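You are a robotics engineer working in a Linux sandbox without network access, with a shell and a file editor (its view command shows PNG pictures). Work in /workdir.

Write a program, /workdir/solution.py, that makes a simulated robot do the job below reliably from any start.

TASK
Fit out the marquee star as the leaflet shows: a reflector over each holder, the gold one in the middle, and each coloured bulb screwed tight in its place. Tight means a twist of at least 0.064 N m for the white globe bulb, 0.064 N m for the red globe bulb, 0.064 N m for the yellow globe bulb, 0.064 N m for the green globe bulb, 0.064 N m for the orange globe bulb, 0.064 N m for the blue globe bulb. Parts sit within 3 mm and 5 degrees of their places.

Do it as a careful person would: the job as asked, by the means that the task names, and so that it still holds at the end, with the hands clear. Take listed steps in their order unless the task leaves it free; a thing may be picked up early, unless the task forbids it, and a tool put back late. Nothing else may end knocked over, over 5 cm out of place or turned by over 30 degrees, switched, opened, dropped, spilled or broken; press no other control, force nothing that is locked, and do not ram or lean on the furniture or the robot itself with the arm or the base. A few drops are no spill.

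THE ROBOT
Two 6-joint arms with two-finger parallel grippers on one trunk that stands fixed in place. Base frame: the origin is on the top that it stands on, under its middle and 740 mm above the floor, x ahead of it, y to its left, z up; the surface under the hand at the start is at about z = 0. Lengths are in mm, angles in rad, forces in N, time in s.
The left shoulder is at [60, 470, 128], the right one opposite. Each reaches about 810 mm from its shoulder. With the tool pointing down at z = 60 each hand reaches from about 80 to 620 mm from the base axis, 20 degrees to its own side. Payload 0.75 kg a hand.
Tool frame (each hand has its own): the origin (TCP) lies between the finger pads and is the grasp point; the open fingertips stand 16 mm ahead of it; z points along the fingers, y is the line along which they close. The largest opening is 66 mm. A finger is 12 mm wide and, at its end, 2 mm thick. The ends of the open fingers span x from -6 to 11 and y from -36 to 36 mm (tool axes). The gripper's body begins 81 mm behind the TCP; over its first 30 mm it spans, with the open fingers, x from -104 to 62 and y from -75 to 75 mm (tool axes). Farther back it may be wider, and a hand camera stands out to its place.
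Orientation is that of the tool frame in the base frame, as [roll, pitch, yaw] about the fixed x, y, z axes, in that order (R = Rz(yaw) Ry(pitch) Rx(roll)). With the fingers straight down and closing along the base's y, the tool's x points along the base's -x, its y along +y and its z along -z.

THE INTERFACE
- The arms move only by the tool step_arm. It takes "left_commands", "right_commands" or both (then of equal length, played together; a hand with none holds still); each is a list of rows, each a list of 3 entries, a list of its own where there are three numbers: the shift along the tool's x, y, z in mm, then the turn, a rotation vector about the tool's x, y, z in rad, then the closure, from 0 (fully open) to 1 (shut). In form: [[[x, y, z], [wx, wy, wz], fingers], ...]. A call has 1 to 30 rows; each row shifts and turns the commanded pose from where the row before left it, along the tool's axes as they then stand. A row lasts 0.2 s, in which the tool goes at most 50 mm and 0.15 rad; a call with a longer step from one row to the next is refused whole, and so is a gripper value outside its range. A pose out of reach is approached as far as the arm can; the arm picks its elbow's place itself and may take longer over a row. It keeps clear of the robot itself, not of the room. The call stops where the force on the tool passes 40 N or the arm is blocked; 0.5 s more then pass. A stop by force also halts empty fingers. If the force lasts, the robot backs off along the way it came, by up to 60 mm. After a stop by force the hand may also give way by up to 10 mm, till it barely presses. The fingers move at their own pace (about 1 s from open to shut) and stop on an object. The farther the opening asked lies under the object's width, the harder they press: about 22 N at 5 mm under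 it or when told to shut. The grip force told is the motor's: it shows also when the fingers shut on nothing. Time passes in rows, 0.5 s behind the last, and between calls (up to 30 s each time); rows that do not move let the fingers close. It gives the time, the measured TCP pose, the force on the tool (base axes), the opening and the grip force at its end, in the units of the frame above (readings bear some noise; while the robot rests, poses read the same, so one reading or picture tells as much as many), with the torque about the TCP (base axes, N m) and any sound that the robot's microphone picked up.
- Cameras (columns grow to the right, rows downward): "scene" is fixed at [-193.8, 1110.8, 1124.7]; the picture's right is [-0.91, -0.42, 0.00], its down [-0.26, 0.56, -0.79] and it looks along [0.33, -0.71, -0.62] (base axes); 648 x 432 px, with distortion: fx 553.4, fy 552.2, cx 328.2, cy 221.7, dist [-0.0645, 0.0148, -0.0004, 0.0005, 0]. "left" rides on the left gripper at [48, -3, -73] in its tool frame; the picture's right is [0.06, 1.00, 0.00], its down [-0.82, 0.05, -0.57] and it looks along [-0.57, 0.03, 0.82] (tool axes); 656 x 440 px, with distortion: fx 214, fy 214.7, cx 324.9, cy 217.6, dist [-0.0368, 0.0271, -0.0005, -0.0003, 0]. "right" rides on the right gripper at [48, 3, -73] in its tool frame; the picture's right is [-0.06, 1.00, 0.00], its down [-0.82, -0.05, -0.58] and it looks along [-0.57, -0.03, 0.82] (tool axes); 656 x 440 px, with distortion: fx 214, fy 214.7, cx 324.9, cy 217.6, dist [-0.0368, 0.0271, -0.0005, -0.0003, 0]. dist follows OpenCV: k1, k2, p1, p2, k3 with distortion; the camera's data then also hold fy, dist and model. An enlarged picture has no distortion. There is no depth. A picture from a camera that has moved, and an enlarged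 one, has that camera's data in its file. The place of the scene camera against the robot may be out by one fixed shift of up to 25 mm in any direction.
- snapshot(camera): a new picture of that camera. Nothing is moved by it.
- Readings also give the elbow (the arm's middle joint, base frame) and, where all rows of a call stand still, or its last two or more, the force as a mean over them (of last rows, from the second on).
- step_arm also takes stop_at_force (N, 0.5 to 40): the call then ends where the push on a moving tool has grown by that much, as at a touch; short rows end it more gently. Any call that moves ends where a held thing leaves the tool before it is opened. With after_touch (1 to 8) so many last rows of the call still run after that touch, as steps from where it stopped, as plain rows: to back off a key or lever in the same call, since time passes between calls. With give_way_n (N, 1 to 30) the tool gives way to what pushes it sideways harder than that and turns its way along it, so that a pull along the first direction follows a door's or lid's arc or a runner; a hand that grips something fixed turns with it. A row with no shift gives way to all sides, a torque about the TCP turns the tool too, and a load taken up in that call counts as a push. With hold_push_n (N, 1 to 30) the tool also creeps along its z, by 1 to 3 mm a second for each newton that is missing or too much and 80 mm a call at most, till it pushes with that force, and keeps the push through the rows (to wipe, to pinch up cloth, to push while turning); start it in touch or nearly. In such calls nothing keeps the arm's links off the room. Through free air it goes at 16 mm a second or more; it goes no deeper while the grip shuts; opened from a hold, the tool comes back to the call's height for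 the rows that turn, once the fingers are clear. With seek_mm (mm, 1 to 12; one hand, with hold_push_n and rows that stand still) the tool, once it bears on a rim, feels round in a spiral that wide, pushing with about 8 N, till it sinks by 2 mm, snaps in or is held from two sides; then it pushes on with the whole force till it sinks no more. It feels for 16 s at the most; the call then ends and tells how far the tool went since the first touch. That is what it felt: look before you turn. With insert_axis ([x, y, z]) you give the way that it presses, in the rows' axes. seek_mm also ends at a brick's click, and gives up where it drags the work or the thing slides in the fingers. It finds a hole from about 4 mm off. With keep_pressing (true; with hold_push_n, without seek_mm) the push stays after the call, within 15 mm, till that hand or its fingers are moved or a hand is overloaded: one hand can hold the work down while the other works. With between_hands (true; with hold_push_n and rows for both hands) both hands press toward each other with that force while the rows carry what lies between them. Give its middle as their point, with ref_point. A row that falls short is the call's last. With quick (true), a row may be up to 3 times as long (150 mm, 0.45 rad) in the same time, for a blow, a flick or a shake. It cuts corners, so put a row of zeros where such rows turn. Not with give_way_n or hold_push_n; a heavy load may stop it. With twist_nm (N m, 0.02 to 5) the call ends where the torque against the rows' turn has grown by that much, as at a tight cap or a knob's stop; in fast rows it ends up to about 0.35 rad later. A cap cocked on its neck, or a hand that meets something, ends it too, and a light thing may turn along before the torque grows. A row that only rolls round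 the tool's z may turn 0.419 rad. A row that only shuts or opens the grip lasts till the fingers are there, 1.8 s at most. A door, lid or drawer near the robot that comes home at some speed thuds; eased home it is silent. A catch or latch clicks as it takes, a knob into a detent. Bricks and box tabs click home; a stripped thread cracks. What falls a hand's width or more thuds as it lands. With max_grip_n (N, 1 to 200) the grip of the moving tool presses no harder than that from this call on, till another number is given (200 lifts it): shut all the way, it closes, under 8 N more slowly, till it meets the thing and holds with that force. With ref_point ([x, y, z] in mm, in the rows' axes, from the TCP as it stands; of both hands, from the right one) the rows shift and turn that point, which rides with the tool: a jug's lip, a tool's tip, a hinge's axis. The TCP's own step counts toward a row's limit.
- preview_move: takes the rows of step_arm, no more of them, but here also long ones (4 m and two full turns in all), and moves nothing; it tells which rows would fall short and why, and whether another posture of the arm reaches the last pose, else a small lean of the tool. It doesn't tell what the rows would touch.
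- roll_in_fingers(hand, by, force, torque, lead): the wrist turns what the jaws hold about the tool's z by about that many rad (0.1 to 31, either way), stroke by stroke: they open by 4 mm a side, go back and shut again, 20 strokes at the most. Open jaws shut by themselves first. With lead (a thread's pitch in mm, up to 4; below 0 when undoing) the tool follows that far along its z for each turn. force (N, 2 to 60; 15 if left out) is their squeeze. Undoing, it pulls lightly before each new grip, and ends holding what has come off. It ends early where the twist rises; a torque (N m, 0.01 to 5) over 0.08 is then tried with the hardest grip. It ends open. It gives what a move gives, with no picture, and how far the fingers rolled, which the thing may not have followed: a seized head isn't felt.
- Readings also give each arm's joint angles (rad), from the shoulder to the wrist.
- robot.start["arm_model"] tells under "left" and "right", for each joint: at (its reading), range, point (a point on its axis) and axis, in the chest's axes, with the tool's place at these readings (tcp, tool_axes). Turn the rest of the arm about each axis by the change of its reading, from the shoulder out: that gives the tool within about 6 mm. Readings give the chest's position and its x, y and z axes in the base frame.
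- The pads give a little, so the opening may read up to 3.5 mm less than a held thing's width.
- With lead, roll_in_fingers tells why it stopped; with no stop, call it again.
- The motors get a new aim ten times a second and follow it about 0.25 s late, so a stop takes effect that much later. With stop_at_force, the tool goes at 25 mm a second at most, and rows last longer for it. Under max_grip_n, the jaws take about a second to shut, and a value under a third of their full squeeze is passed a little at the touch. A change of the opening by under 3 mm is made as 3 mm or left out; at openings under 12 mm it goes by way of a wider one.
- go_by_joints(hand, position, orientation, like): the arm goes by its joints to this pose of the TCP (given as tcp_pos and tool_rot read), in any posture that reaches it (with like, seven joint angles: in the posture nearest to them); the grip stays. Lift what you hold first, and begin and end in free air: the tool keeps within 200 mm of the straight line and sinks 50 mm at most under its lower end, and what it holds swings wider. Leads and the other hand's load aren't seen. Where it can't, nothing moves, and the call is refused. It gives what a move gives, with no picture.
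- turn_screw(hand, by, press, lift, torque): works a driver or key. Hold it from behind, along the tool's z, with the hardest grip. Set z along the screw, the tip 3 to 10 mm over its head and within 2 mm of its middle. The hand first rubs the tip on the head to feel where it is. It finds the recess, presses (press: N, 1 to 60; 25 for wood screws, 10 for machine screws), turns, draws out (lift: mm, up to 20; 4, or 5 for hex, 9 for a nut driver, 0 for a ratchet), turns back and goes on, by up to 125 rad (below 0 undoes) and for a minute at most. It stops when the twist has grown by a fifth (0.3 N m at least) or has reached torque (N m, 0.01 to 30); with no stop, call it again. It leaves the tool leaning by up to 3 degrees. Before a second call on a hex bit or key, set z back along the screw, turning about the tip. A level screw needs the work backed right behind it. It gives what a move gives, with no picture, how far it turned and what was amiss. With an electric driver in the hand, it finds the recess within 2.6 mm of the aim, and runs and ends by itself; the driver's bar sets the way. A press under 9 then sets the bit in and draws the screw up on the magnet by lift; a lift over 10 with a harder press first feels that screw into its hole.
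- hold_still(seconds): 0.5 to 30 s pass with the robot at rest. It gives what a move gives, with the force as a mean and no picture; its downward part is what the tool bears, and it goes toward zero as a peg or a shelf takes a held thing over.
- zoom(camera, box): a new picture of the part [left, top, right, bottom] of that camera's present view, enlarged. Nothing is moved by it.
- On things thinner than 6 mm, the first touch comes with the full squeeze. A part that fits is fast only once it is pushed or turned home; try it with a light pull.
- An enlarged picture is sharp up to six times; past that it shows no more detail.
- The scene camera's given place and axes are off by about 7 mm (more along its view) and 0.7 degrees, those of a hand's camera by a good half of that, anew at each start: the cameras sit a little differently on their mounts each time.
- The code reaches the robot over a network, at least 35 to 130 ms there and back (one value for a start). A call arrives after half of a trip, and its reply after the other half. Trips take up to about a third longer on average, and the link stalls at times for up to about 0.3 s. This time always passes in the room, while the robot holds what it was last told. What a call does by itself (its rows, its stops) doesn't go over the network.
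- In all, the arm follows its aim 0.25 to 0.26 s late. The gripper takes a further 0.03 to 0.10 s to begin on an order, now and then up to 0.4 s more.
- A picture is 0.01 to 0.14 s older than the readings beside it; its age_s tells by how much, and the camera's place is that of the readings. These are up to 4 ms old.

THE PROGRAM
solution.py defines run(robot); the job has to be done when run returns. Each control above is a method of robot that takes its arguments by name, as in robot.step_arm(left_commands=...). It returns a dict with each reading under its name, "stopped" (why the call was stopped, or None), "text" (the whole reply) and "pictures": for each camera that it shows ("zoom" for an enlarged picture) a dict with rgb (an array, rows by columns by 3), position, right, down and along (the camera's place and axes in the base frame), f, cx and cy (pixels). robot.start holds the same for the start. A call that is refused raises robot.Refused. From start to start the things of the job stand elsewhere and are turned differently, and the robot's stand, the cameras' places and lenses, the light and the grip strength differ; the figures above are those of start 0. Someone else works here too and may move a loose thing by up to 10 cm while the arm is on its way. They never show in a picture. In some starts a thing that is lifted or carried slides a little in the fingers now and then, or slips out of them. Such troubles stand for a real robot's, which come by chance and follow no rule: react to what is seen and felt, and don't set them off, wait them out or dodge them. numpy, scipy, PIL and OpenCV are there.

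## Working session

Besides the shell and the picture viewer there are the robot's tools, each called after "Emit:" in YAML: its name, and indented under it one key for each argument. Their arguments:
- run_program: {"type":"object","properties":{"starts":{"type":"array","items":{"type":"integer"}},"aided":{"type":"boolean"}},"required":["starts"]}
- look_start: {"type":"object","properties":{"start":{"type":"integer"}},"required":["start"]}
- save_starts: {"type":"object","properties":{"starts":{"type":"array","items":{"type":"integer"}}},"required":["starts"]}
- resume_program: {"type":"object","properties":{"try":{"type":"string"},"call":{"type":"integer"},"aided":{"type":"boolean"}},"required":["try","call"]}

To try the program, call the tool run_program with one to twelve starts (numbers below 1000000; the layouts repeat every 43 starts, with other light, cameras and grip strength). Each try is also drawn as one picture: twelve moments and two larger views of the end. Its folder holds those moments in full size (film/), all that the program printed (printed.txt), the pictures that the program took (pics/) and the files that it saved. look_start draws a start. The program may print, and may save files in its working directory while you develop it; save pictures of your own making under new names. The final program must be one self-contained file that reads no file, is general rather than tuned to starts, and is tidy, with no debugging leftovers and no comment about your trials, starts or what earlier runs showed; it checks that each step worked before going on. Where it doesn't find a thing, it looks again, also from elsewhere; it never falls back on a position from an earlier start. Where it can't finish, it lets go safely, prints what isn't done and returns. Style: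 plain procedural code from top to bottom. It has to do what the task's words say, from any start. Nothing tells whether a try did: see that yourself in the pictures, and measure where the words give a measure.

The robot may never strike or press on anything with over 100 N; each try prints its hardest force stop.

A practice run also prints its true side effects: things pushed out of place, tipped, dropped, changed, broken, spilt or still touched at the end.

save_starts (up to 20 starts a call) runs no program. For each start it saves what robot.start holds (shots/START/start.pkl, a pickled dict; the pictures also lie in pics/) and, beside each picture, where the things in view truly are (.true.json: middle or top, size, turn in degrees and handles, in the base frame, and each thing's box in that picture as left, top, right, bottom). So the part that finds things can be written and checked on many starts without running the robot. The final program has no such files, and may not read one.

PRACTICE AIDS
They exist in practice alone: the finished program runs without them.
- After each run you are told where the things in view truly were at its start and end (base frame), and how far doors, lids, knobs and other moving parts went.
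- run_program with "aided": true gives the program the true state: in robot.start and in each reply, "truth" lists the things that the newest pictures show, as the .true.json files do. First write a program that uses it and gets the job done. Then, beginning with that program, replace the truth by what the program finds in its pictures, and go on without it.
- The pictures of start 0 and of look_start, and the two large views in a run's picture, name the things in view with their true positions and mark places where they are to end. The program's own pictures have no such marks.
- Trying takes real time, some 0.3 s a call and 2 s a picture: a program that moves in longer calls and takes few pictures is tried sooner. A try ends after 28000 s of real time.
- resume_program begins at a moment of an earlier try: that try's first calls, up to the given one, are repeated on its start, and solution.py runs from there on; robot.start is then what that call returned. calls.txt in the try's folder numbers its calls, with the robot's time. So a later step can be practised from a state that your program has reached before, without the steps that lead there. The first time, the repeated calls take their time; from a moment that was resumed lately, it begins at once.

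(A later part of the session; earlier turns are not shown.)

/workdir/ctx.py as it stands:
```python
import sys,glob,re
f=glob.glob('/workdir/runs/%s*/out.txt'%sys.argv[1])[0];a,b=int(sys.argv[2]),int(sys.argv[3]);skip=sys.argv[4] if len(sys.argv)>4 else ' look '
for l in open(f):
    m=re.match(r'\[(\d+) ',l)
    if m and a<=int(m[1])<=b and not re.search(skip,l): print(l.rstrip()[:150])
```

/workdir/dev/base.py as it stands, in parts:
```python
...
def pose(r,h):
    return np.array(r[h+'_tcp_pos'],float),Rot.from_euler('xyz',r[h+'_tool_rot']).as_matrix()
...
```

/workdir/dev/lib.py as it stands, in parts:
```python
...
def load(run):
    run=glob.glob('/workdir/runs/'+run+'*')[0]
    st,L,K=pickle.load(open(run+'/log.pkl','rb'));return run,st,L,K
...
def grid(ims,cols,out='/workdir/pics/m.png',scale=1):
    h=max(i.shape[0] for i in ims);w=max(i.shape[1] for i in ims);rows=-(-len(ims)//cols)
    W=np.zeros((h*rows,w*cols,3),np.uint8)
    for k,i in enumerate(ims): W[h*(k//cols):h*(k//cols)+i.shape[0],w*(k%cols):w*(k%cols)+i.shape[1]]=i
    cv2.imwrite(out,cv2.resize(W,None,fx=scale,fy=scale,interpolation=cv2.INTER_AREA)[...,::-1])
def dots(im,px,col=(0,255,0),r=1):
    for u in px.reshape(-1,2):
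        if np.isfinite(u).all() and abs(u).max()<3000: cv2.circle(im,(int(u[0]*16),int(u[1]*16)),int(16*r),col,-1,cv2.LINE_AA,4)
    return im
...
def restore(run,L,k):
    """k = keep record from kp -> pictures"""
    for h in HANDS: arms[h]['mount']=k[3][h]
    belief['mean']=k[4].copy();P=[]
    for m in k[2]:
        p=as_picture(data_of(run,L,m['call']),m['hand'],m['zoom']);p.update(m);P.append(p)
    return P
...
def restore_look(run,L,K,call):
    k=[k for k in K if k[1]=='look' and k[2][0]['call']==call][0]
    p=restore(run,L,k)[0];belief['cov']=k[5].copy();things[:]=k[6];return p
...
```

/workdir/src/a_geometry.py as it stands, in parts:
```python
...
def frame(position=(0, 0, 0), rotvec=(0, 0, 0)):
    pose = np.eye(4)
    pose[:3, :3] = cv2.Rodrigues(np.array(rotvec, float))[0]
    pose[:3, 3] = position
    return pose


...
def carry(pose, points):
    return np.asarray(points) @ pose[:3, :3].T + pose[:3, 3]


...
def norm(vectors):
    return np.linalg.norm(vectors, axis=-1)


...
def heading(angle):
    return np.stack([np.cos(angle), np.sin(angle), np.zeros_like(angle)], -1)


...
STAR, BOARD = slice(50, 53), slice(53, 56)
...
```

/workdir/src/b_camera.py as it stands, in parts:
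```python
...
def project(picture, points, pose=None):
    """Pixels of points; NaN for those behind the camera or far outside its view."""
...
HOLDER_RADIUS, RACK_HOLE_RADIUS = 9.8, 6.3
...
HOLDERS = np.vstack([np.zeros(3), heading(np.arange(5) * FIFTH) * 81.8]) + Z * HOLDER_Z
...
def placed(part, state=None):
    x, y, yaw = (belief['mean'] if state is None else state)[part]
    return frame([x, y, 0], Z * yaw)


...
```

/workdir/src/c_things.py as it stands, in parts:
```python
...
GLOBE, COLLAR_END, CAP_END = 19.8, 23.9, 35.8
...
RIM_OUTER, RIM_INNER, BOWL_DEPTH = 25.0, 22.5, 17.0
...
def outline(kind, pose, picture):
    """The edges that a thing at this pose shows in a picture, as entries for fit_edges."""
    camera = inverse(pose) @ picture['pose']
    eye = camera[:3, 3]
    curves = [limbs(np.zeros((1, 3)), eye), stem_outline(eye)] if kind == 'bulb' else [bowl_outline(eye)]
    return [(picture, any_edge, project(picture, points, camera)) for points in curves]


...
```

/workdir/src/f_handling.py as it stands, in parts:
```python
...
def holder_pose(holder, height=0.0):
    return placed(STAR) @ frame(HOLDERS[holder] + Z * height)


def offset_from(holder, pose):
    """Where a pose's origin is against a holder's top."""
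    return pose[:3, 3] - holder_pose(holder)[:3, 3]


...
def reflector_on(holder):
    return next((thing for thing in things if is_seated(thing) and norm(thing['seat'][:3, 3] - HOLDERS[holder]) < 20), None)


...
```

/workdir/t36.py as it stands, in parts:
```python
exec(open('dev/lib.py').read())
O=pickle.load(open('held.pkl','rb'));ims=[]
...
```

```bash
cd /workdir; for s in 0 4 5 14 17 23; do echo "-- $s"; grep -B3 -h "set in:" runs/022_start$s/out.txt | grep -v " look \|refit\|^--\|grip \[" | cut -c1-100; done
```

```text
-- 0
[322 336] set in: globe [-0.6  -0.01 32.46] tip [-0.07  0.01 -3.33]
[390 422] set in: globe [ 0.43  1.23 35.54] tip [ 0.84  1.11 -0.25]
[393 424] searched [23 27 24 28] turned by 2.0
[393 424] set in: globe [ 0.16  1.   39.1 ] tip [0.14 1.96 3.31]
[478 524] set in: globe [ 1.24 -0.58 37.02] tip [ 1.23 -0.82  1.22]
[481 526] set in: globe [ 1.56 -0.13 37.59] tip [ 1.39 -0.54  1.79]
[484 527] set in: globe [ 2.56  0.98 37.15] tip [ 2.04 -0.16  1.37]
[567 634] set in: globe [ 0.56 -0.43 36.92] tip [-0.59 -0.01  1.14]
[570 635] searched [33 35 29 36] turned by 1.9
[570 635] set in: globe [ 0.13  0.6  37.07] tip [-0.56  0.15  1.28]
[634 704] set in: globe [ 0.18  1.29 36.94] tip [0.02 0.81 1.14]
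[637 706] searched [29 32 18 24] turned by 2.3
[637 706] set in: globe [ 0.56  2.59 37.07] tip [0.01 0.88 1.31]
[670 744] set in: globe [ 0.85  1.99 35.66] tip [ 0.18  1.77 -0.13]
[673 746] searched [27 34 27 34] turned by 2.0
[673 746] set in: globe [ 1.78  2.46 35.74] tip [ 0.14  2.05 -0.02]
[713 790] searched [27 34 15 42] turned by 27.6
[713 790] set in: globe [-2.9  -1.17 35.59] tip [-3.31 -1.49 -0.2 ]
[727 798] searched [28 33  9 21] turned by 42.2
[727 798] set in: globe [ 0.94  0.33 36.74] tip [0.71 0.12 0.94]
[853 952] searched [30 31 27 34] turned by 4.5
[853 952] set in: globe [-0.67  1.26 33.84] tip [-0.38 -2.02 -1.8 ]
-- 4
[231 249] searched [29 32 10 20] turned by 7.2
[231 249] set in: globe [ 0.05 -1.03 32.23] tip [-1.18 -1.05 -3.55]
[298 326] searched [32 35 12 47] turned by 37.1
[298 326] set in: globe [-0.35 -0.01 32.03] tip [-0.62 -0.96 -3.76]
[370 416] set in: globe [ 0.35  0.88 33.82] tip [ 0.15 -0.86 -1.94]
[447 512] set in: globe [-0.09  0.33 39.44] tip [-0.48 -0.2   3.65]
[450 513] set in: globe [-1.11  0.29 38.  ] tip [-1.68 -0.2   2.2 ]
[453 514] set in: globe [ 0.42 -2.2  32.25] tip [ 0.66 -2.25 -3.55]
[582 682] set in: globe [ 0.32 -0.5  33.52] tip [-0.1  -1.11 -2.27]
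-- 5
[346 353] searched [25 28 29 32] turned by 4.3
[346 353] set in: globe [ 1.33  1.48 35.28] tip [ 0.1  -1.53 -0.37]
[349 355] searched [28 29 14 22] turned by 6.4
[349 355] set in: globe [ 0.1  -0.62 32.33] tip [ 0.13 -0.11 -3.47]
[454 494] searched [28 34 11 40] turned by 18.9
[454 494] set in: globe [-0.35  0.06 32.89] tip [-0.57 -0.45 -2.91]
[544 606] set in: globe [ 1.33  0.82 32.94] tip [ 0.8   0.17 -2.85]
[654 758] set in: globe [ 0.48 -0.12 32.28] tip [ 0.65 -0.15 -3.52]
[772 907] searched [31 32 21 24] turned by 2.4
[772 907] set in: globe [ 0.49  0.84 33.42] tip [-0.06 -0.79 -2.34]
[868 1038] set in: globe [-0.21 -0.23 32.34] tip [ 0.47 -0.18 -3.46]
-- 14
[245 260] set in: globe [-0.57  0.08 32.67] tip [-0.08  0.03 -3.13]
[317 348] searched [24 33 16 24] turned by 1.1
[317 348] set in: globe [-0.01 -0.09 32.48] tip [ 0.42 -0.26 -3.32]
[410 468] searched [25 34 17 47] turned by 21.5
[410 468] set in: globe [-0.92  0.78 31.66] tip [-1.14  0.51 -4.13]
[505 582] set in: globe [-0.99  0.2  36.28] tip [-1.86  0.37  0.49]
[508 583] set in: globe [-0.59  0.78 36.6 ] tip [-1.49  0.31  0.82]
[511 584] set in: globe [-0.96  1.01 36.87] tip [-1.3   0.53  1.08]
[520 588] searched [24 33 33 54] turned by 7.5
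[520 588] set in: globe [ 1.93  1.68 35.07] tip [ 2.54 -3.7  -0.31]
[564 645] set in: globe [-0.5   1.76 34.54] tip [-0.11  1.77 -1.25]
[567 646] set in: globe [ 0.31  1.85 33.95] tip [-0.17  1.67 -1.85]
[717 834] set in: globe [ 1.86  0.59 35.92] tip [ 0.48 -0.57  0.17]
[720 835] searched [21 35 24 40] turned by 7.0
[720 835] set in: globe [ 0.06  4.3  32.96] tip [-1.68  3.09 -2.78]
[733 841] set in: globe [ 0.99  1.09 45.26] tip [0.69 1.47 9.46]
[736 842] set in: globe [-0.39  1.84 32.66] tip [-1.42  1.5  -3.13]
-- 17
[365 391] set in: globe [-0.79 -1.19 35.03] tip [-0.93 -1.14 -0.77]
[401 434] set in: globe [ 0.39 -0.63 42.79] tip [ 0.23 -0.49  6.99]
[404 435] set in: globe [ 0.45 -1.64 34.71] tip [-0.09 -2.11 -1.09]
[407 436] searched [31 33 30 40] turned by 2.4
[407 436] set in: globe [-0.43 -0.91 32.17] tip [-0.19 -0.17 -3.62]
[497 560] set in: globe [-0.17  0.03 32.86] tip [-0.22 -0.32 -2.94]
[591 683] set in: globe [-0.21 -0.19 31.76] tip [-0.54  0.12 -4.04]
[657 770] searched [32 33 25 30] turned by 4.9
[657 770] set in: globe [ 1.43  0.07 33.2 ] tip [-1.19  0.93 -2.49]
[743 874] searched [28 33 15 47] turned by 38.8
[743 874] set in: globe [ 1.12 -0.01 31.88] tip [ 1.39 -0.64 -3.91]
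-- 23
[516 598] set in: globe [ 0.25 -0.45 32.5 ] tip [ 0.18 -0.88 -3.3 ]
[590 686] set in: globe [ 0.32  2.35 45.99] tip [ 0.92  2.66 10.2 ]
[603 692] set in: globe [-0.37  0.53 32.32] tip [-0.16  0.36 -3.48]
[727 860] searched [30 32 16 43] turned by 35.7
[727 860] set in: globe [ 0.09 -0.5  32.18] tip [-1.03 -0.72 -3.61]
[822 994] searched [31 32 17 47] turned by 39.3
[822 994] set in: globe [ 1.22  1.61 35.92] tip [0.62 1.6  0.12]
[825 995] searched [31 32 12 29] turned by 43.1
[825 995] set in: globe [-0.31  2.03 36.19] tip [-1.25  2.    0.4 ]
[936 1140] set in: globe [-0.35  0.1  32.86] tip [-0.25  0.06 -2.94]
[1046 1277] set in: globe [ 0.65  0.87 32.83] tip [-0.52 -0.34 -2.93]
```

```bash
cd /workdir; cat > t37.py <<'EOF'
exec(open('dev/lib.py').read())
# t37.py RUN calls: held overlays with holder
ims=[]
for a in sys.argv[1:]:
    r,c=a.split(':');c=int(c);run,st,L,K=load(r)
    k=[k for k in K if k[1]=='held' and k[2][0]['call']==c][0]
    restore_look(run,L,K,c-1)
    p=restore(run,L,k)[0];pose=k[7]
    im=np.clip(255*(p['rgb']/255)**.6,0,255).astype(np.uint8)
    im=cv2.resize(im,None,fx=2,fy=2,interpolation=cv2.INTER_CUBIC)
    for _,_,px in outline(k[5],pose,p): dots(im,px*2+.5,r=1.5)
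    h=min(range(6),key=lambda h:norm(offset_from(h,pose)[:2]))
    R=heading(np.linspace(0,6.283,40))
    for rad in (HOLDER_RADIUS,6.3): dots(im,project(p,carry(holder_pose(h),R*rad))*2+.5,(0,200,255),1.5)
    t=reflector_on(h)
    if t:
        for rad in (RIM_OUTER,RIM_INNER): dots(im,project(p,carry(placed(STAR)@t['seat'],R*rad))*2+.5,(255,0,255),1.5)
        print(a,'seat',t['seat'][:3,3]-HOLDERS[h],'eye',p['pose'][:3,3]-holder_pose(h)[:3,3],'tip',offset_from(h,pose@frame(-Z*CAP_END)))
    im=im[:640,250:1050].copy();cv2.putText(im,a[9:],(5,630),0,1.1,(0,255,0),2);ims.append(im)
grid(ims,2,scale=.9)
EOF
python3 t37.py 022_start0:477 022_start0:566 022_start0:633 022_start14:504; grep -h "] seated" runs/022*/out.txt | cut -d']' -f2- | tr '\n' ';'
```

```text
022_start0:477 seat [-0.37 -0.25  0.88] eye [-29.51 -72.67  80.07] tip [ 1.23 -0.82  1.22]
022_start0:566 seat [-0.37 -0.25  0.88] eye [-17.49 -81.72  60.53] tip [-0.59 -0.01  1.14]
022_start0:633 seat [ 0.4  -0.3   0.92] eye [-29.73 -66.15  77.05] tip [0.02 0.81 1.14]
022_start14:504 seat [0.04 0.04 1.68] eye [  4.62 -93.5   40.01] tip [-1.86  0.37  0.49]
 seated 0 [-0.44  0.43  1.54] 0.1; seated 5 [-0.04 -0.23  0.7 ] 0.3; seated 1 [-0.38 -0.25  0.88] 0.2; seated 4 [ 0.23 -0.04  1.22] 0.2; seated 2 [ 0.4  -0.3   0.92] 0.2; seated 3 [-0.83  0.08  1.39] 0.1; seated 0 [-0.09 -0.06  1.38] 0.1; seated 5 [ 0.06 -0.32  1.34] 0.1; seated 1 [-0.11 -1.79  0.26] 0.3; seated 4 [ 0.55 -0.69  1.21] 0.2; seated 2 [0.04 0.04 1.68] 0.2; seated 3 [0.13 0.41 1.66] 0.1; seated 0 [-0.04 -0.5   1.36] 0.1; seated 5 [0.31 0.24 1.47] 0.1; seated 1 [ 0.35 -0.56  0.8 ] 0.0; seated 4 [-0.02 -1.35  0.54] 0.3; seated 2 [-0.05 -0.49  0.76] 0.2; seated 3 [-0.28 -0.15  1.07] 0.2; seated 0 [-0.92  0.26  1.44] 0.1; seated 1 [0.58 0.44 1.06] 0.1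; seated 4 [-0.58 -0.26  1.02] 0.2; seated 2 [-0.08  0.44  1.06] 0.2; seated 3 [ 0.37 -0.43  0.8 ] 0.2; seated 5 [-0.17 -0.51  1.4 ] 0.2; seated 0 [-0.18  0.05  1.18] 0.2; seated 5 [-0.45 -0.43  1.39] 0.4; seated 1 [0.36 0.09 0.92] 0.2; seated 4 [0.09 0.2  0.6 ] 0.3; seated 2 [ 0.08 -0.04  0.96] 0.3; seated 3 [-0.15  0.22  0.95] 0.3; seated 0 [-0.44  0.1   1.49] 0.2; seated 5 [ 0.57 -0.56  1.74] 0.3; seated 1 [-0.16  0.05  1.25] 0.2; seated 4 [-0.3  -0.94  0.33] 0.3; seated 2 [-0.14  0.19  1.48] 0.1; seated 3 [-0.45  0.19  0.7 ] 0.3;
```

View /workdir/pics/m.png

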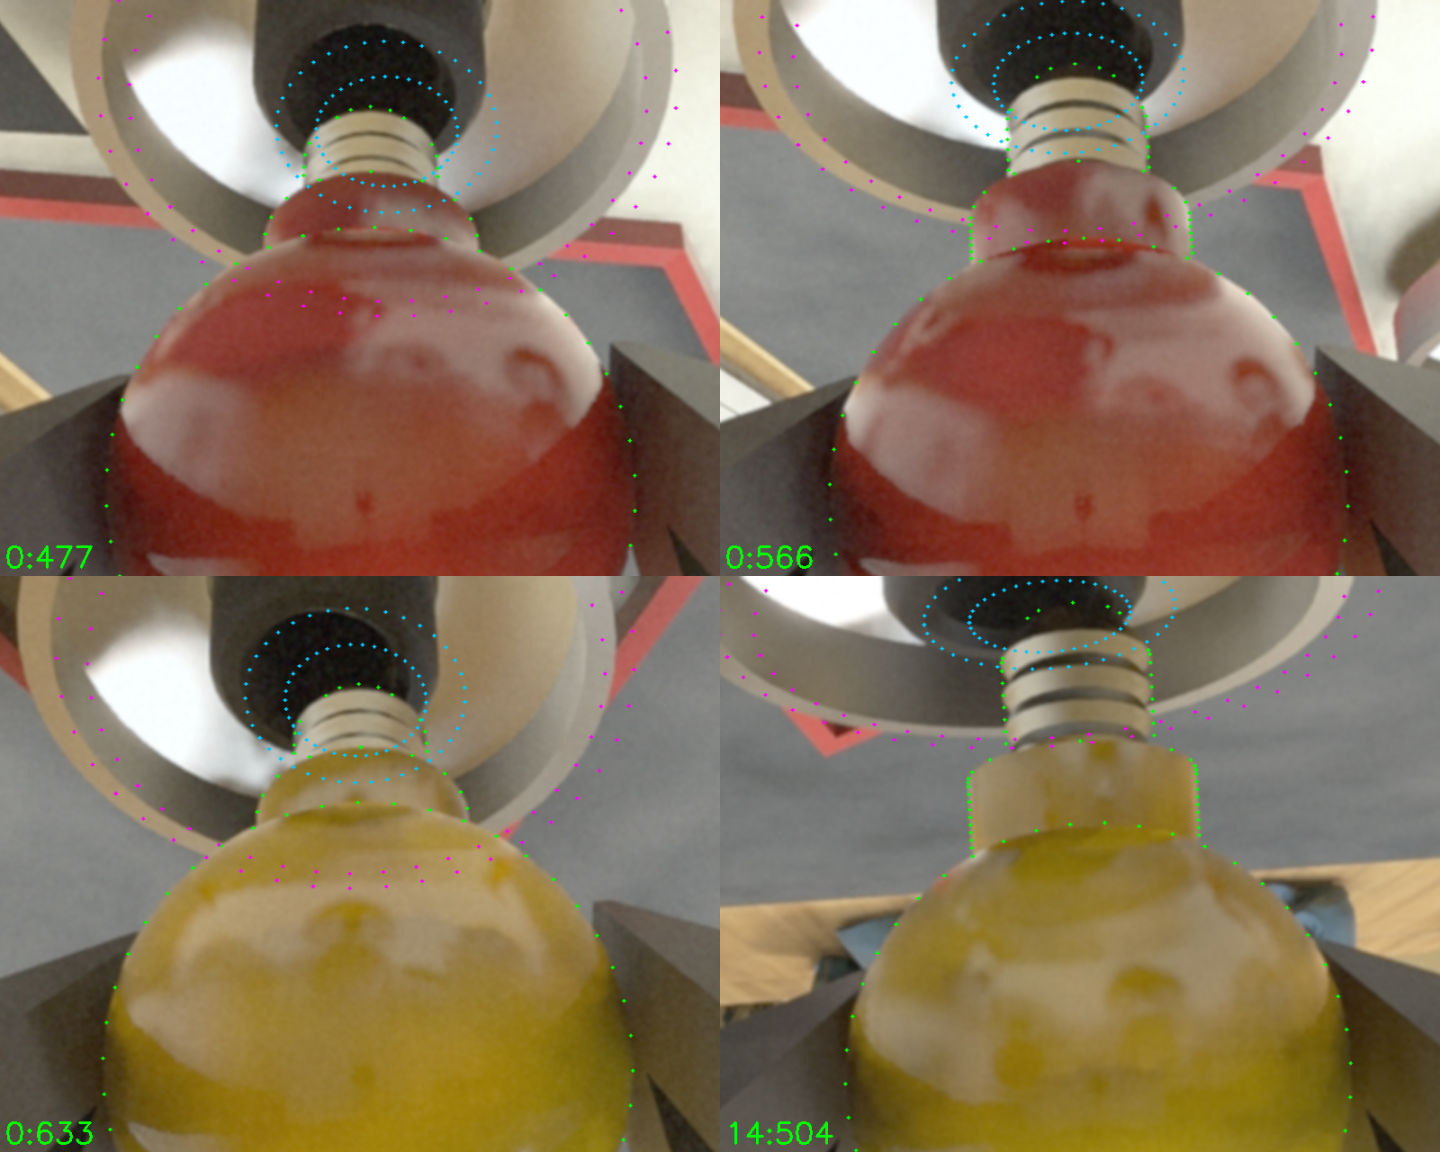

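```bash
cd /workdir; cat t33.py; python3 ctx.py 022_start0 455 480 xx;  python3 t33.py 022_start0 469 476 565 632
```

```text
exec(open('dev/lib.py').read())
run,st,L,K=load(sys.argv[1]);wake_arms(Fake(st));ims=[]
for c in map(int,sys.argv[2:]):
    p=restore_look(run,L,K,c);ims.append(show_marks(p));print(locate(p).ravel());ims.append(show_marks(p))
grid(ims,2,scale=1.1)
[455 506] refit 454 [45 48 15 24]
[455 506] hover shift [-0.28  0.12  0.77] turn 0.8
[457 508] at part tcp [ 253.94 -211.28   32.67] miss [-0.46 -0.37 -1.19] F [-0.8 -0.2 -3.3] T [-0.1  -0.04 -0.07] w 57.6 0.0
[460 512] look right 459 [ 7 28  0  0 19 20 25 26 22 31  1  7]
[461 512] refit 460 [34 34 16 20]
[461 512] grip [ 0.88 -0.09  6.44] [-30.58  -0.58 -48.45] tilt 63.3
[463 516] look right 462 [ 6 29  1 31 19 25  0  0  0  0 32 81]
[464 516] refit 463 [31 35 20 20]
[464 516] grip [ 0.85 -0.03  6.47] [-30.67  -0.51 -48.39] tilt 0.9
[464 516] line up [  2.4   -6.56 -25.2 ] aside 6.72
[466 518] look right 465 [ 4 25  1  7 20 22  0  0  0  0 25 55]
[467 518] refit 466 [31 35 19 20]
[467 518] grip [ 0.93 -0.04  6.51] [-30.65  -0.52 -48.4 ] tilt 0.6
[467 518] line up [ 3.02 -1.02 -6.58] aside 3.70
[474 523] look right 473 [ 3 25  1  5 16 18  0  0  0  0 24 53]
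[475 523] refit 474 [31 35 17 20]
[475 523] grip [ 0.91 -0.08  6.41] [-30.67  -0.63 -48.39] tilt 0.1
[475 523] line up [-0.5  -0.29 -3.86] aside 0.15
[477 524] look right 476 [ 2 23  0  3 16 18  0  0  0  0 20 46]
[478 524] refit 477 [30 34 16 20]
[478 524] grip [ 0.84 -0.09  6.23] [-30.69  -0.63 -48.38] tilt 0.4
[478 524] set in: globe [ 1.24 -0.58 37.02] tip [ 1.23 -0.82  1.22]
[480 526] look right 479 [ 2 24  0  3 17 19  0  0  0  0 22 46]Traceback (most recent call last):
  File "/workdir/t33.py", line 4, in <module>
    p=restore_look(run,L,K,c);ims.append(show_marks(p));print(locate(p).ravel());ims.append(show_marks(p))
  File "<string>", line 44, in restore_look
IndexError: list index out of range
```

View /workdir/pics/m.png

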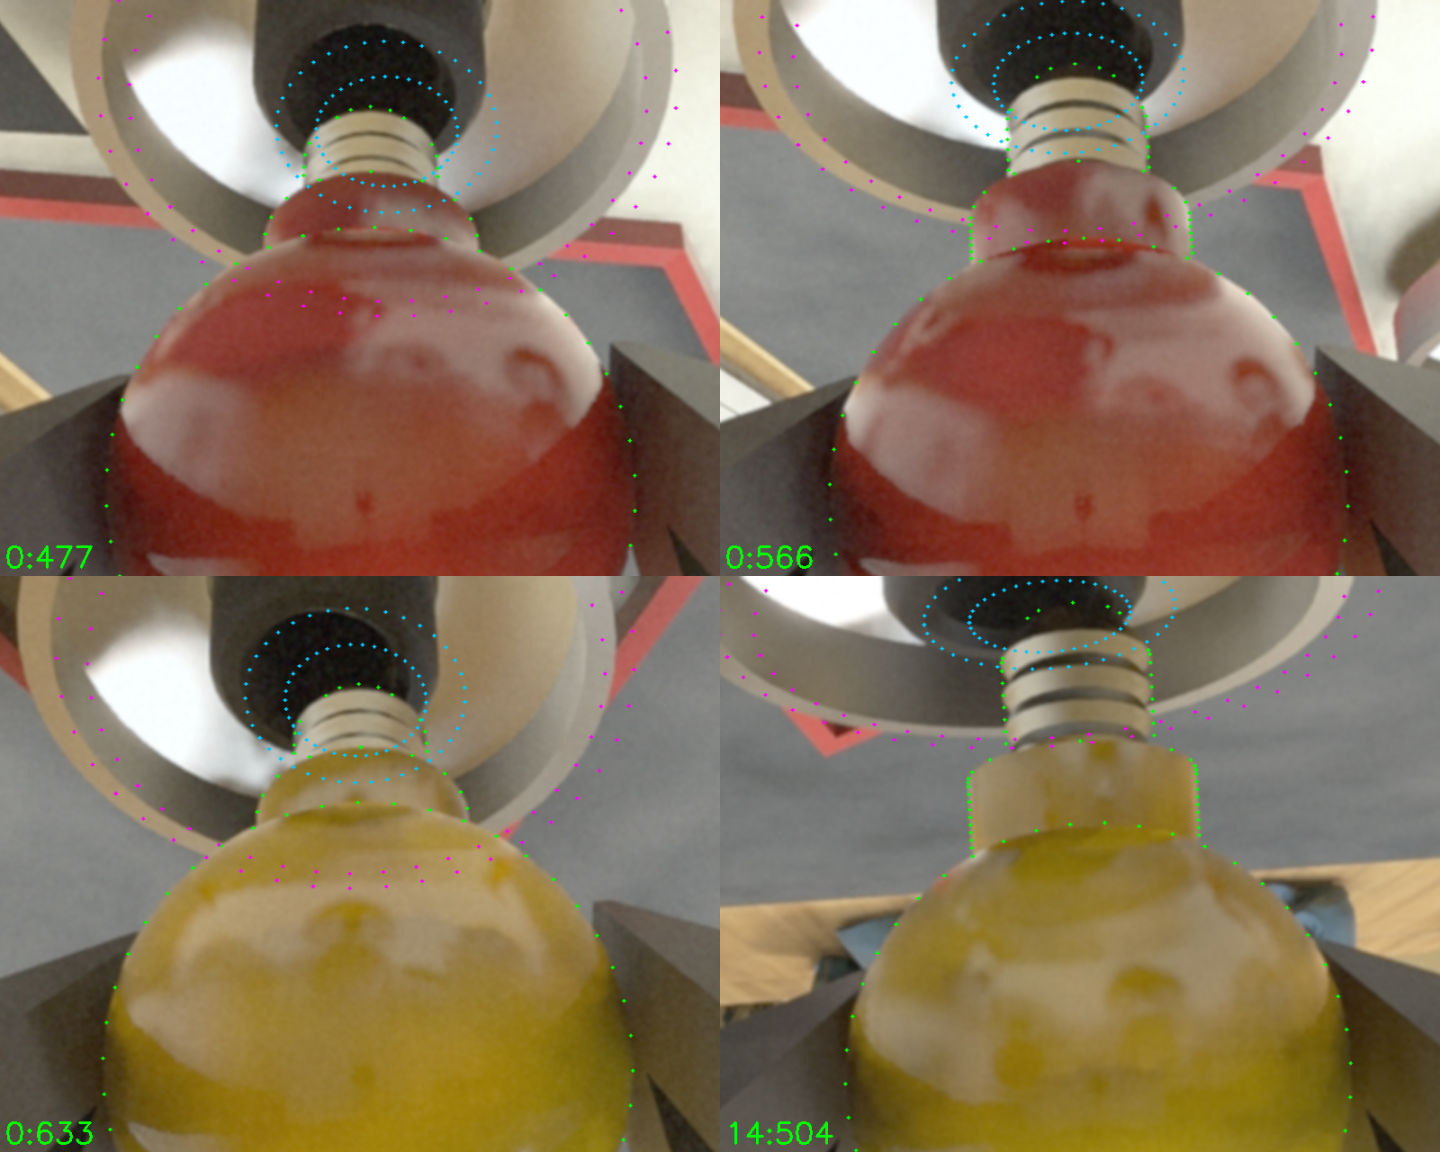

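```bash
cd /workdir; python3 t33.py 022_start0 462 476 565 632; grep " look " runs/022_start0/out.txt | awk 'NR>60 && NR<125' | cut -c1-80
```

```text
[ 6 29  1 31 19 25  0  0  0  0 32 81]
[ 2 23  0  3 16 18  0  0  0  0 20 46]
[ 4 28  1 16 11 13  0  0  0  0 25 63]
[ 0 26  0  4 22 22  0  0  0  0 11 33]
[250 256] look left 249 [44 49 17 24 22 40 15 28 11 11 39 63]
[259 262] look left 258 [44 48 13 21 23 40 15 28 11 11 37 60]
[262 264] look left 261 [39 43  6 11 22 38 15 28  9  9 27 43]
[266 266] look left 265 [59 67 33 48 25 45 18 32 32 34 49 80]
[270 274] look right 269 [ 0  0  0  0 35 36  2 24 18 21  0  0]
[273 279] look right 272 [ 0  0  0  0 38 45 10 10  4  6  0  0]
[277 285] look right 276 [ 0  0  0  0 39 39 16 32 21 34  0  0]
[282 291] look right 281 [ 0  0  0  0 15 15  7 22 16 30  0  0]
[285 296] look right 284 [0 0 0 0 0 0 0 0 0 0 0 0]
[291 304] look right 290 [ 0  0  0  0  0 17  3  9 17 17  0  0]
[294 308] look right 293 [ 0  0  0  0 30 30  0  5  0  0  0  0]
[298 314] look right 297 [ 0  0  0  0  5 17  5  9 16 17  0  0]
[305 321] look right 304 [ 0  0  0  0  0 16  4  8 13 17  0  0]
[309 329] look right 308 [ 35  36  22  39  32  50   0  11   0   0  54 103]
[312 331] look right 311 [32 40 16 31 26 41  1 11  0  1 56 97]
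[318 334] look right 317 [38 43 15 31 24 41  0 12  0  0 58 96]
[321 336] look right 320 [28 39  8 29 10 22  0 12  0  0 50 96]
[328 348] look right 327 [ 51  51  23  39  27  31   3   4   0   0 106 121]
[331 350] look right 330 [32 34 18 20 19 20  5  5  0  0 73 96]
[339 362] look right 338 [26 29 16 20 17 17  4  4  0  0 61 76]
[346 372] look right 345 [25 28 18 20 15 15  3  3  0  0 56 72]
[353 382] look right 352 [22 32 17 17 15 15  3  5  0  0 52 69]
[362 394] look right 361 [ 3 35  2 21 18 57 23 47 49 52 18 78]
[366 400] look right 365 [ 4 24  0 13 16 16 18 24 16 17  7 24]
[370 406] look right 369 [ 0  0  0  0  5 39 20 37 41 45  0  0]
[377 414] look right 376 [ 0  0  0  0  7  7 20 28 16 28  0  0]
[380 418] look right 379 [17 60  3 29 14 14  6 15  2  2 24 72]
[383 420] look right 382 [14 56  3 17  9 10  4 14  0  0 17 46]
[386 421] look right 385 [14 56  0 18  7  9  4 14  0  0 18 47]
[389 422] look right 388 [12 54  0  6  5  5  4 13  0  0 12 36]
[392 424] look right 391 [12 54  0  4  4  5  6 13  0  0 15 36]
[400 435] look left 399 [ 22  49  22  33  98 154  25  75   4  90  45 109]
[402 437] look left 401 [ 23  85  23  60  91 160  28  72   4 102  70 177]
[404 439] look left 403 [  6  38   3  19  79 130   8  47   2  85  21  57]
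[406 442] look right 405 [ 17  55   0  39 160 161  21  64  67  68  57 129]
[408 444] look right 407 [ 11  75   2  62 153 162  39  65  65  68  68 179]
[410 446] look right 409 [  5  33   0  26 131 133  40  75  66  70  37  69]
[412 448] look right 411 [ 12  50   2  49 104 109  11  32  33  34  89 136]
[414 450] look right 413 [ 21  71   3  60 143 171  45  78  91 102 109 175]
[416 452] look right 415 [  6  73   3  52 135 150  13  51  58  59 112 167]
[418 460] look right 417 [  9  70   3  45  66  66   0   0   0   0  39 134]
[421 462] look right 420 [  3  42   3  45  65  68   0   0   0   0  38 111]
[425 467] look right 424 [ 6 50  2 26 36 44 24 28 34 39 22 61]
[428 470] look right 427 [ 0 12  0  2  3 25 21 38 44 51  4  8]
[431 476] look right 430 [ 0 42  0 22 12 14 36 47 44 51 22 56]
[438 483] look right 437 [ 0 15  0 13  6  9 40 46 36 51  8 33]
[441 488] look right 440 [13 25  0  0 21 37 13 14  8  9  0  3]
[447 496] look right 446 [  1  50   0  43  42  55  25  30  25  28  45 115]
[450 499] look right 449 [ 0 38  0 15 13 30 12 23 31 31 30 59]
[454 506] look right 453 [ 8 33  0  0 25 26 18 33 29 34  7 16]
[460 512] look right 459 [ 7 28  0  0 19 20 25 26 22 31  1  7]
[463 516] look right 462 [ 6 29  1 31 19 25  0  0  0  0 32 81]
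[466 518] look right 465 [ 4 25  1  7 20 22  0  0  0  0 25 55]
[474 523] look right 473 [ 3 25  1  5 16 18  0  0  0  0 24 53]
[477 524] look right 476 [ 2 23  0  3 16 18  0  0  0  0 20 46]
[480 526] look right 479 [ 2 24  0  3 17 19  0  0  0  0 22 46]
[483 527] look right 482 [ 1 20  0  2 14 18  0  0  0  0 16 41]
[491 537] look left 490 [ 19  45  18  23  90 154  25  80   1  91  48 102]
[493 539] look left 492 [ 29  84  23  48  86 161  28  75   3 102  62 144]
[495 541] look left 494 [  5  37   6  26  77 128  17  50   1  85  33  72]
[497 544] look right 496 [ 15  52   0  30 159 161  21  64  67  68  55 113]
[499 546] look right 498 [ 12  73   3  58 152 161  39  65  68  68  78 159]
[501 548] look right 500 [  7  36   0  26 136 138  25  76  66  68  33  71]
[503 550] look right 502 [ 12  47   2  45 105 110  11  33  26  34  88 134]
```

View /workdir/pics/m.png

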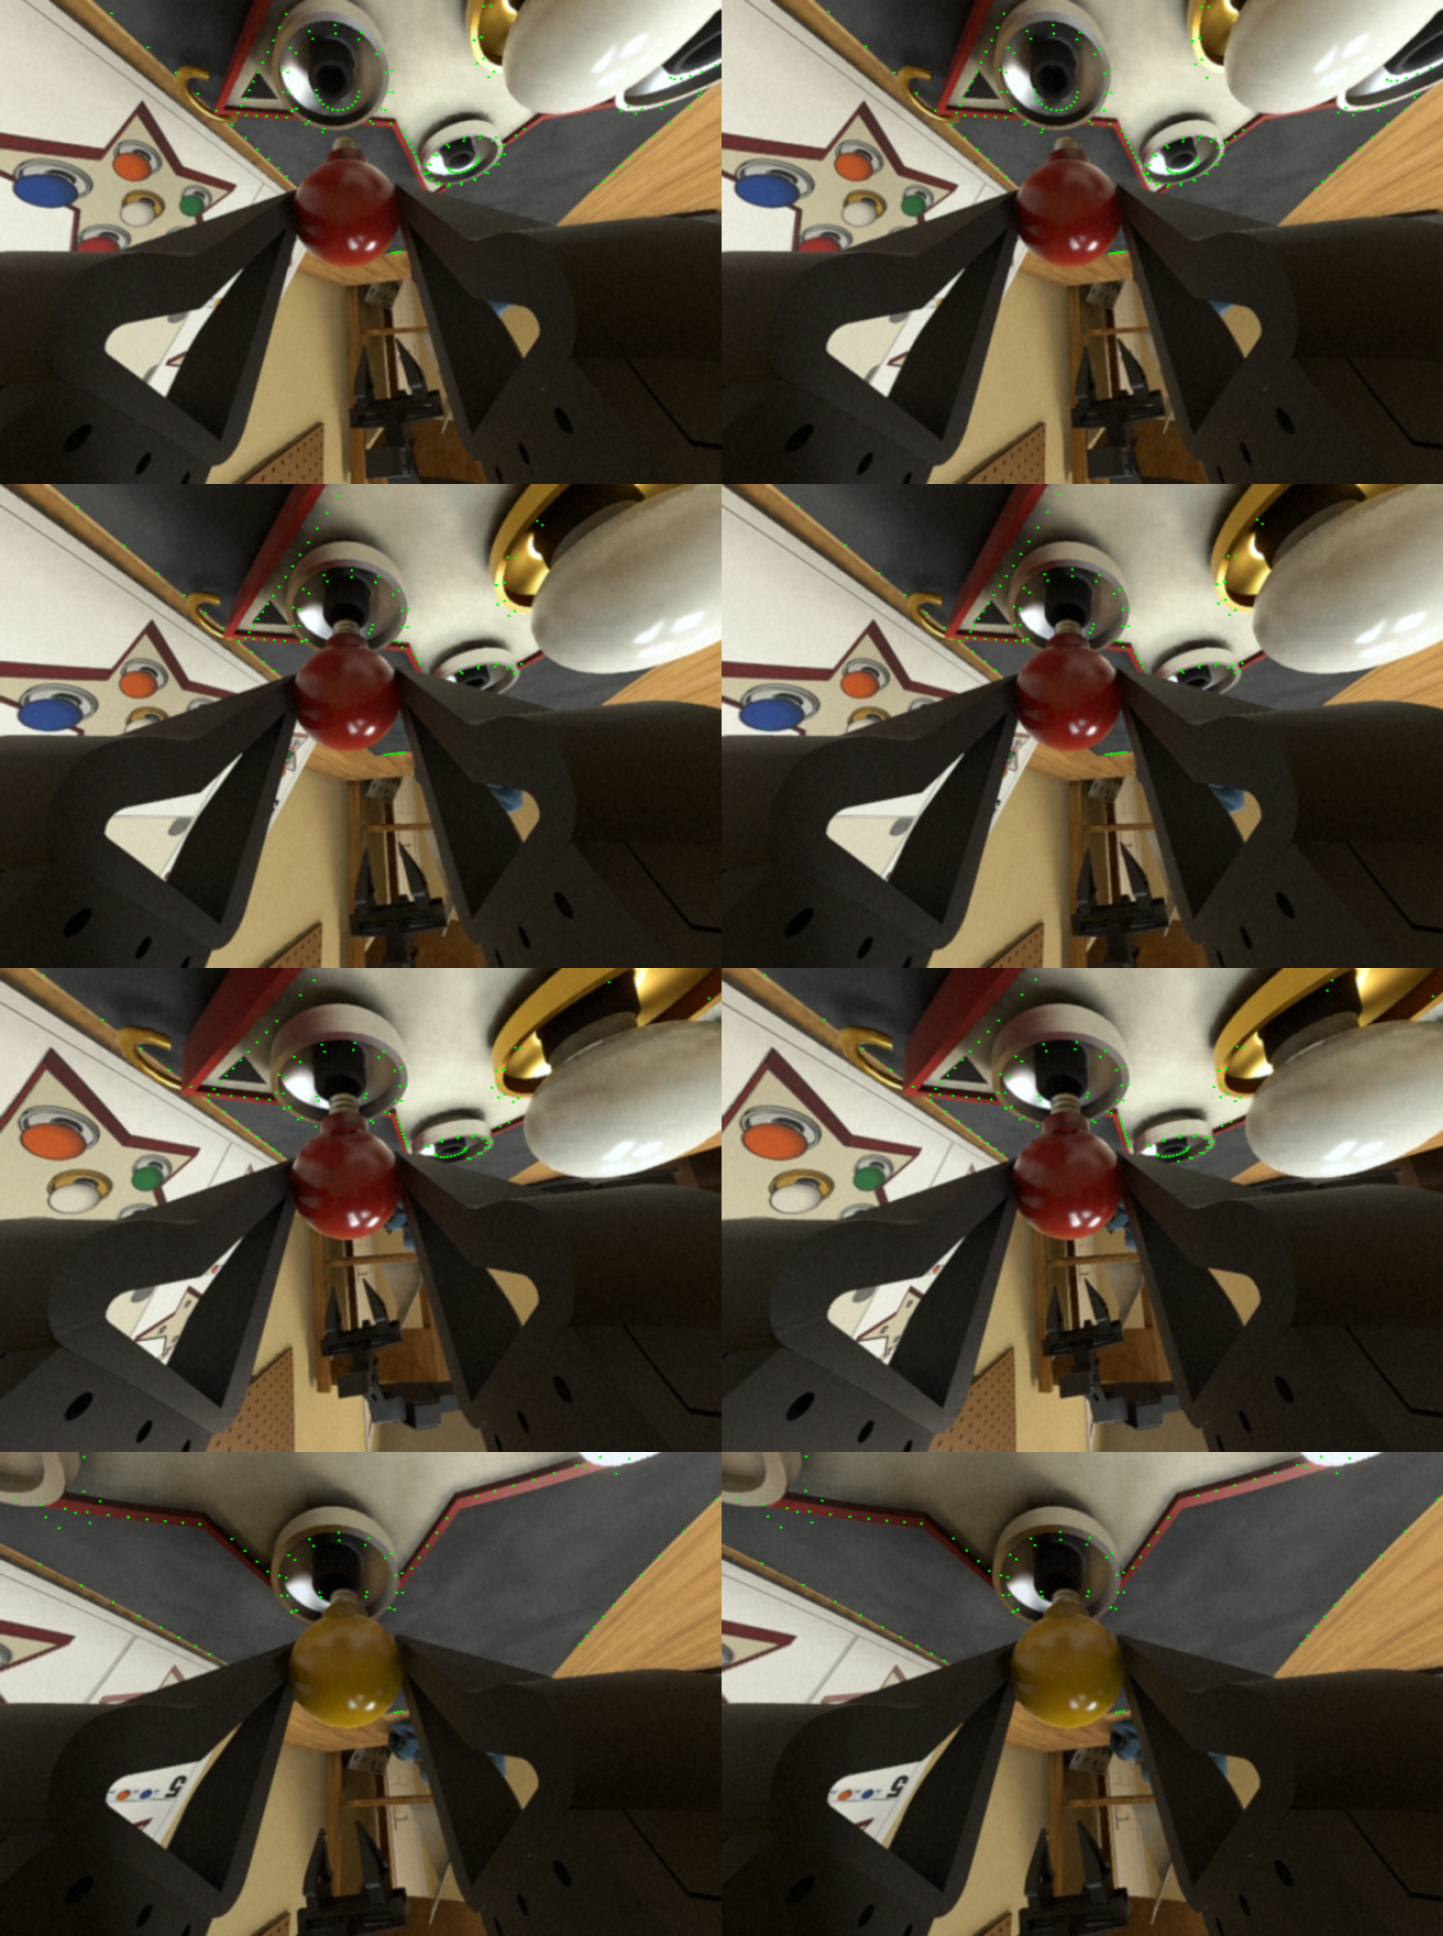

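```bash
cd /workdir; python3 ctx.py 022_start0 344 362 xx; echo; python3 ctx.py 022_start4 455 506 'refit'; echo; python3 ctx.py 022_start17 655 690 'refit| look'
```

```text
[346 372] look right 345 [25 28 18 20 15 15  3  3  0  0 56 72]
[347 372] globe on 346 [ 0.37  0.12 29.07]
[348 373] settled tcp [345.71 -47.15  78.46] miss [ 0.05 -0.08  2.31] F [-3.2 -4.9 -0.4] T [ 0.14 -0.03  0.  ] w 52.2 0.1
[350 378] stroke 4.88 tcp [345.62 -47.16  76.37] miss  F [1.9 1.4 0. ] T [-0.11  0.25  0.03] w 36.3 10.3
[353 382] look right 352 [22 32 17 17 15 15  3  5  0  0 52 69]
[354 382] globe on 353 [ 0.09  0.1  26.2 ]
[357 385] settled tcp [346.17 -47.3   76.47] miss [-0.39  0.09  1.43] F [ 5.3  7.1 -1.7] T [0.04 0.01 0.03] w 52.2 0.1
[359 387] STOPPED step_arm stopped in row 13 (right hand): the torque grew by the amount asked; the commanded pose is now the measured one
[359 390] stroke 4.32 tcp [340.42 -45.44  79.27] miss  F [-3.5 -0.2  5.4] T [ 0.05  0.03 -0.14] w 37.5 6.6
[360 393] twist 0.23 tcp [340.59 -40.16  79.42] miss  F [ 1.2  7.4 -0.2] T [ 0.13 -0.09  0.23] w 33.6 10.1
[362 394] look right 361 [ 3 35  2 21 18 57 23 47 49 52 18 78]

[459 526] look left 458 [15 43  0 13 64 65  0  0  0  0 24 80]
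[460 526] globe on 459 [-0.19 -2.62 33.43]
[462 528] look left 461 [11 26  0 13 49 53  0  0  0  0 19 53]
[463 528] globe on 462 [ 0.39 -3.16 32.47]
[465 530] settled tcp [377.88  36.6   83.74] miss [ 0.53 -0.05  0.44] F [-4.7  7.1 -0.3] T [ 0.    0.07 -0.03] w 53.4 0.0
[468 535] stroke 4.89 tcp [375.61  33.55  83.69] miss  F [-6.4  6.6  2.6] T [-0.19 -0.1   0.06] w 38.0 10.0
[471 540] look left 470 [ 3 20  0  8 47 52  0  0  0  0  7 56]
[472 540] globe on 471 [-0.49 -2.27 30.45]
[474 542] settled tcp [379.1   36.91  81.04] miss [-0.66 -0.43  1.11] F [ 5.2 -7.7 -1. ] T [-0.14 -0.14  0.03] w 52.2 0.1
[477 548] stroke 4.87 tcp [372.91  37.91  83.63] miss  F [ 0.2 -3.7  2.7] T [0.05 0.07 0.03] w 38.0 8.6
[480 552] look left 479 [ 7 34  0 13 47 51  0  0  0  0 10 57]
[481 552] globe on 480 [-3.36  1.89 28.72]
[485 555] settled tcp [378.07  39.39  83.07] miss [ 0.32 -2.86 -2.65] F [-1.8  0.5  1.3] T [ 0.14  0.06 -0.01] w 51.9 0.0
[487 560] stroke 4.89 tcp [377.36  38.34  83.05] miss  F [-8.   8.5 -0.2] T [ 0.03 -0.03  0.02] w 38.0 9.6
[490 565] look left 489 [ 4 29  0 13 49 51  0  0  0  0 13 57]
[491 565] globe on 490 [-3.36  1.51 26.9 ]
[495 569] settled tcp [378.07  35.98  78.3 ] miss [0.35 0.56 0.29] F [-2.7  3.8  0.8] T [ 0.19  0.07 -0.01] w 51.9 0.1
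[497 571] STOPPED step_arm stopped in row 13 (left hand): the torque grew by the amount asked; the commanded pose is now the measured one
[497 574] stroke 4.53 tcp [388.92  44.57  78.95] miss  F [-1.5  8.8 -1.7] T [-0.17 -0.1  -0.12] w 33.1 4.0
[498 574] STOPPED step_arm stopped in row 6 (left hand): the held thing left the tool; the commanded pose is now the measured one
[498 576] twist 0.06 tcp [393.19  42.9   80.01] miss  F [ 3.7 -5.   3.4] T [0.14 0.16 0.06] w 21.2 4.7
[501 581] look left 500 [ 0 31  0  8 42 51  0  0  0  0  5 54]
[502 581] globe on 501 [inf inf inf]
[502 581] TROUBLE fit_bulb the bulb does not stand in its holder
[503 582] CHECKPOINT 503 after call 503
[503 582] === fit_bulb 2
[506 590] look left 505 [  0  49   0  13  84 156  16  75   0 102  18  95]

[657 770] searched [32 33 25 30] turned by 4.9
[657 770] grip [ 0.44  0.16 -0.03] [-34.51   0.61 -45.73] tilt 4.4
[657 770] set in: globe [ 1.43  0.07 33.2 ] tip [-1.19  0.93 -2.49]
[664 782] globe on 663 [-0.19  0.72 32.41]
[667 784] globe on 666 [ 0.22 -0.1  32.6 ]
[668 784] STOPPED step_arm stopped in row 4 (left hand): the force on the tool passed its limit at 44 N (the readings are from after the stop); the co
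[670 787] STOPPED step_arm stopped in row 2 (left hand): the force on the tool passed its limit at 42 N (the readings are from after the stop); the co
[671 788] STOPPED step_arm stopped in row 4 (left hand): the force on the tool passed its limit at 40 N (the readings are from after the stop); the co
[671 790] settled tcp [320.19   4.55 117.59] miss [-27.18  -5.9  -33.29] F [ 0.8 -1.2  1.5] T [0.11 0.18 0.03] w 51.7 0.1
[672 794] TROUBLE fit_bulb the fingers did not close on the bulb
[674 796] CHECKPOINT 674 after call 674
[674 796] === fit_bulb 3
[678 797] globe on 677 [ 0.61 -0.26 32.94]
[681 799] globe on 680 [ 0.17 -0.31 32.95]
[684 802] settled tcp [293.67  -1.29  85.44] miss [-0.44 -0.06 -0.79] F [-1.4  4.3  0. ] T [-0.15 -0.01 -0.02] w 52.0 0.1
[687 808] stroke 4.89 tcp [291.4   -1.82  84.88] miss  F [-3.8  7.9  0.2] T [-0.31 -0.02  0.02] w 38.2 8.6
```

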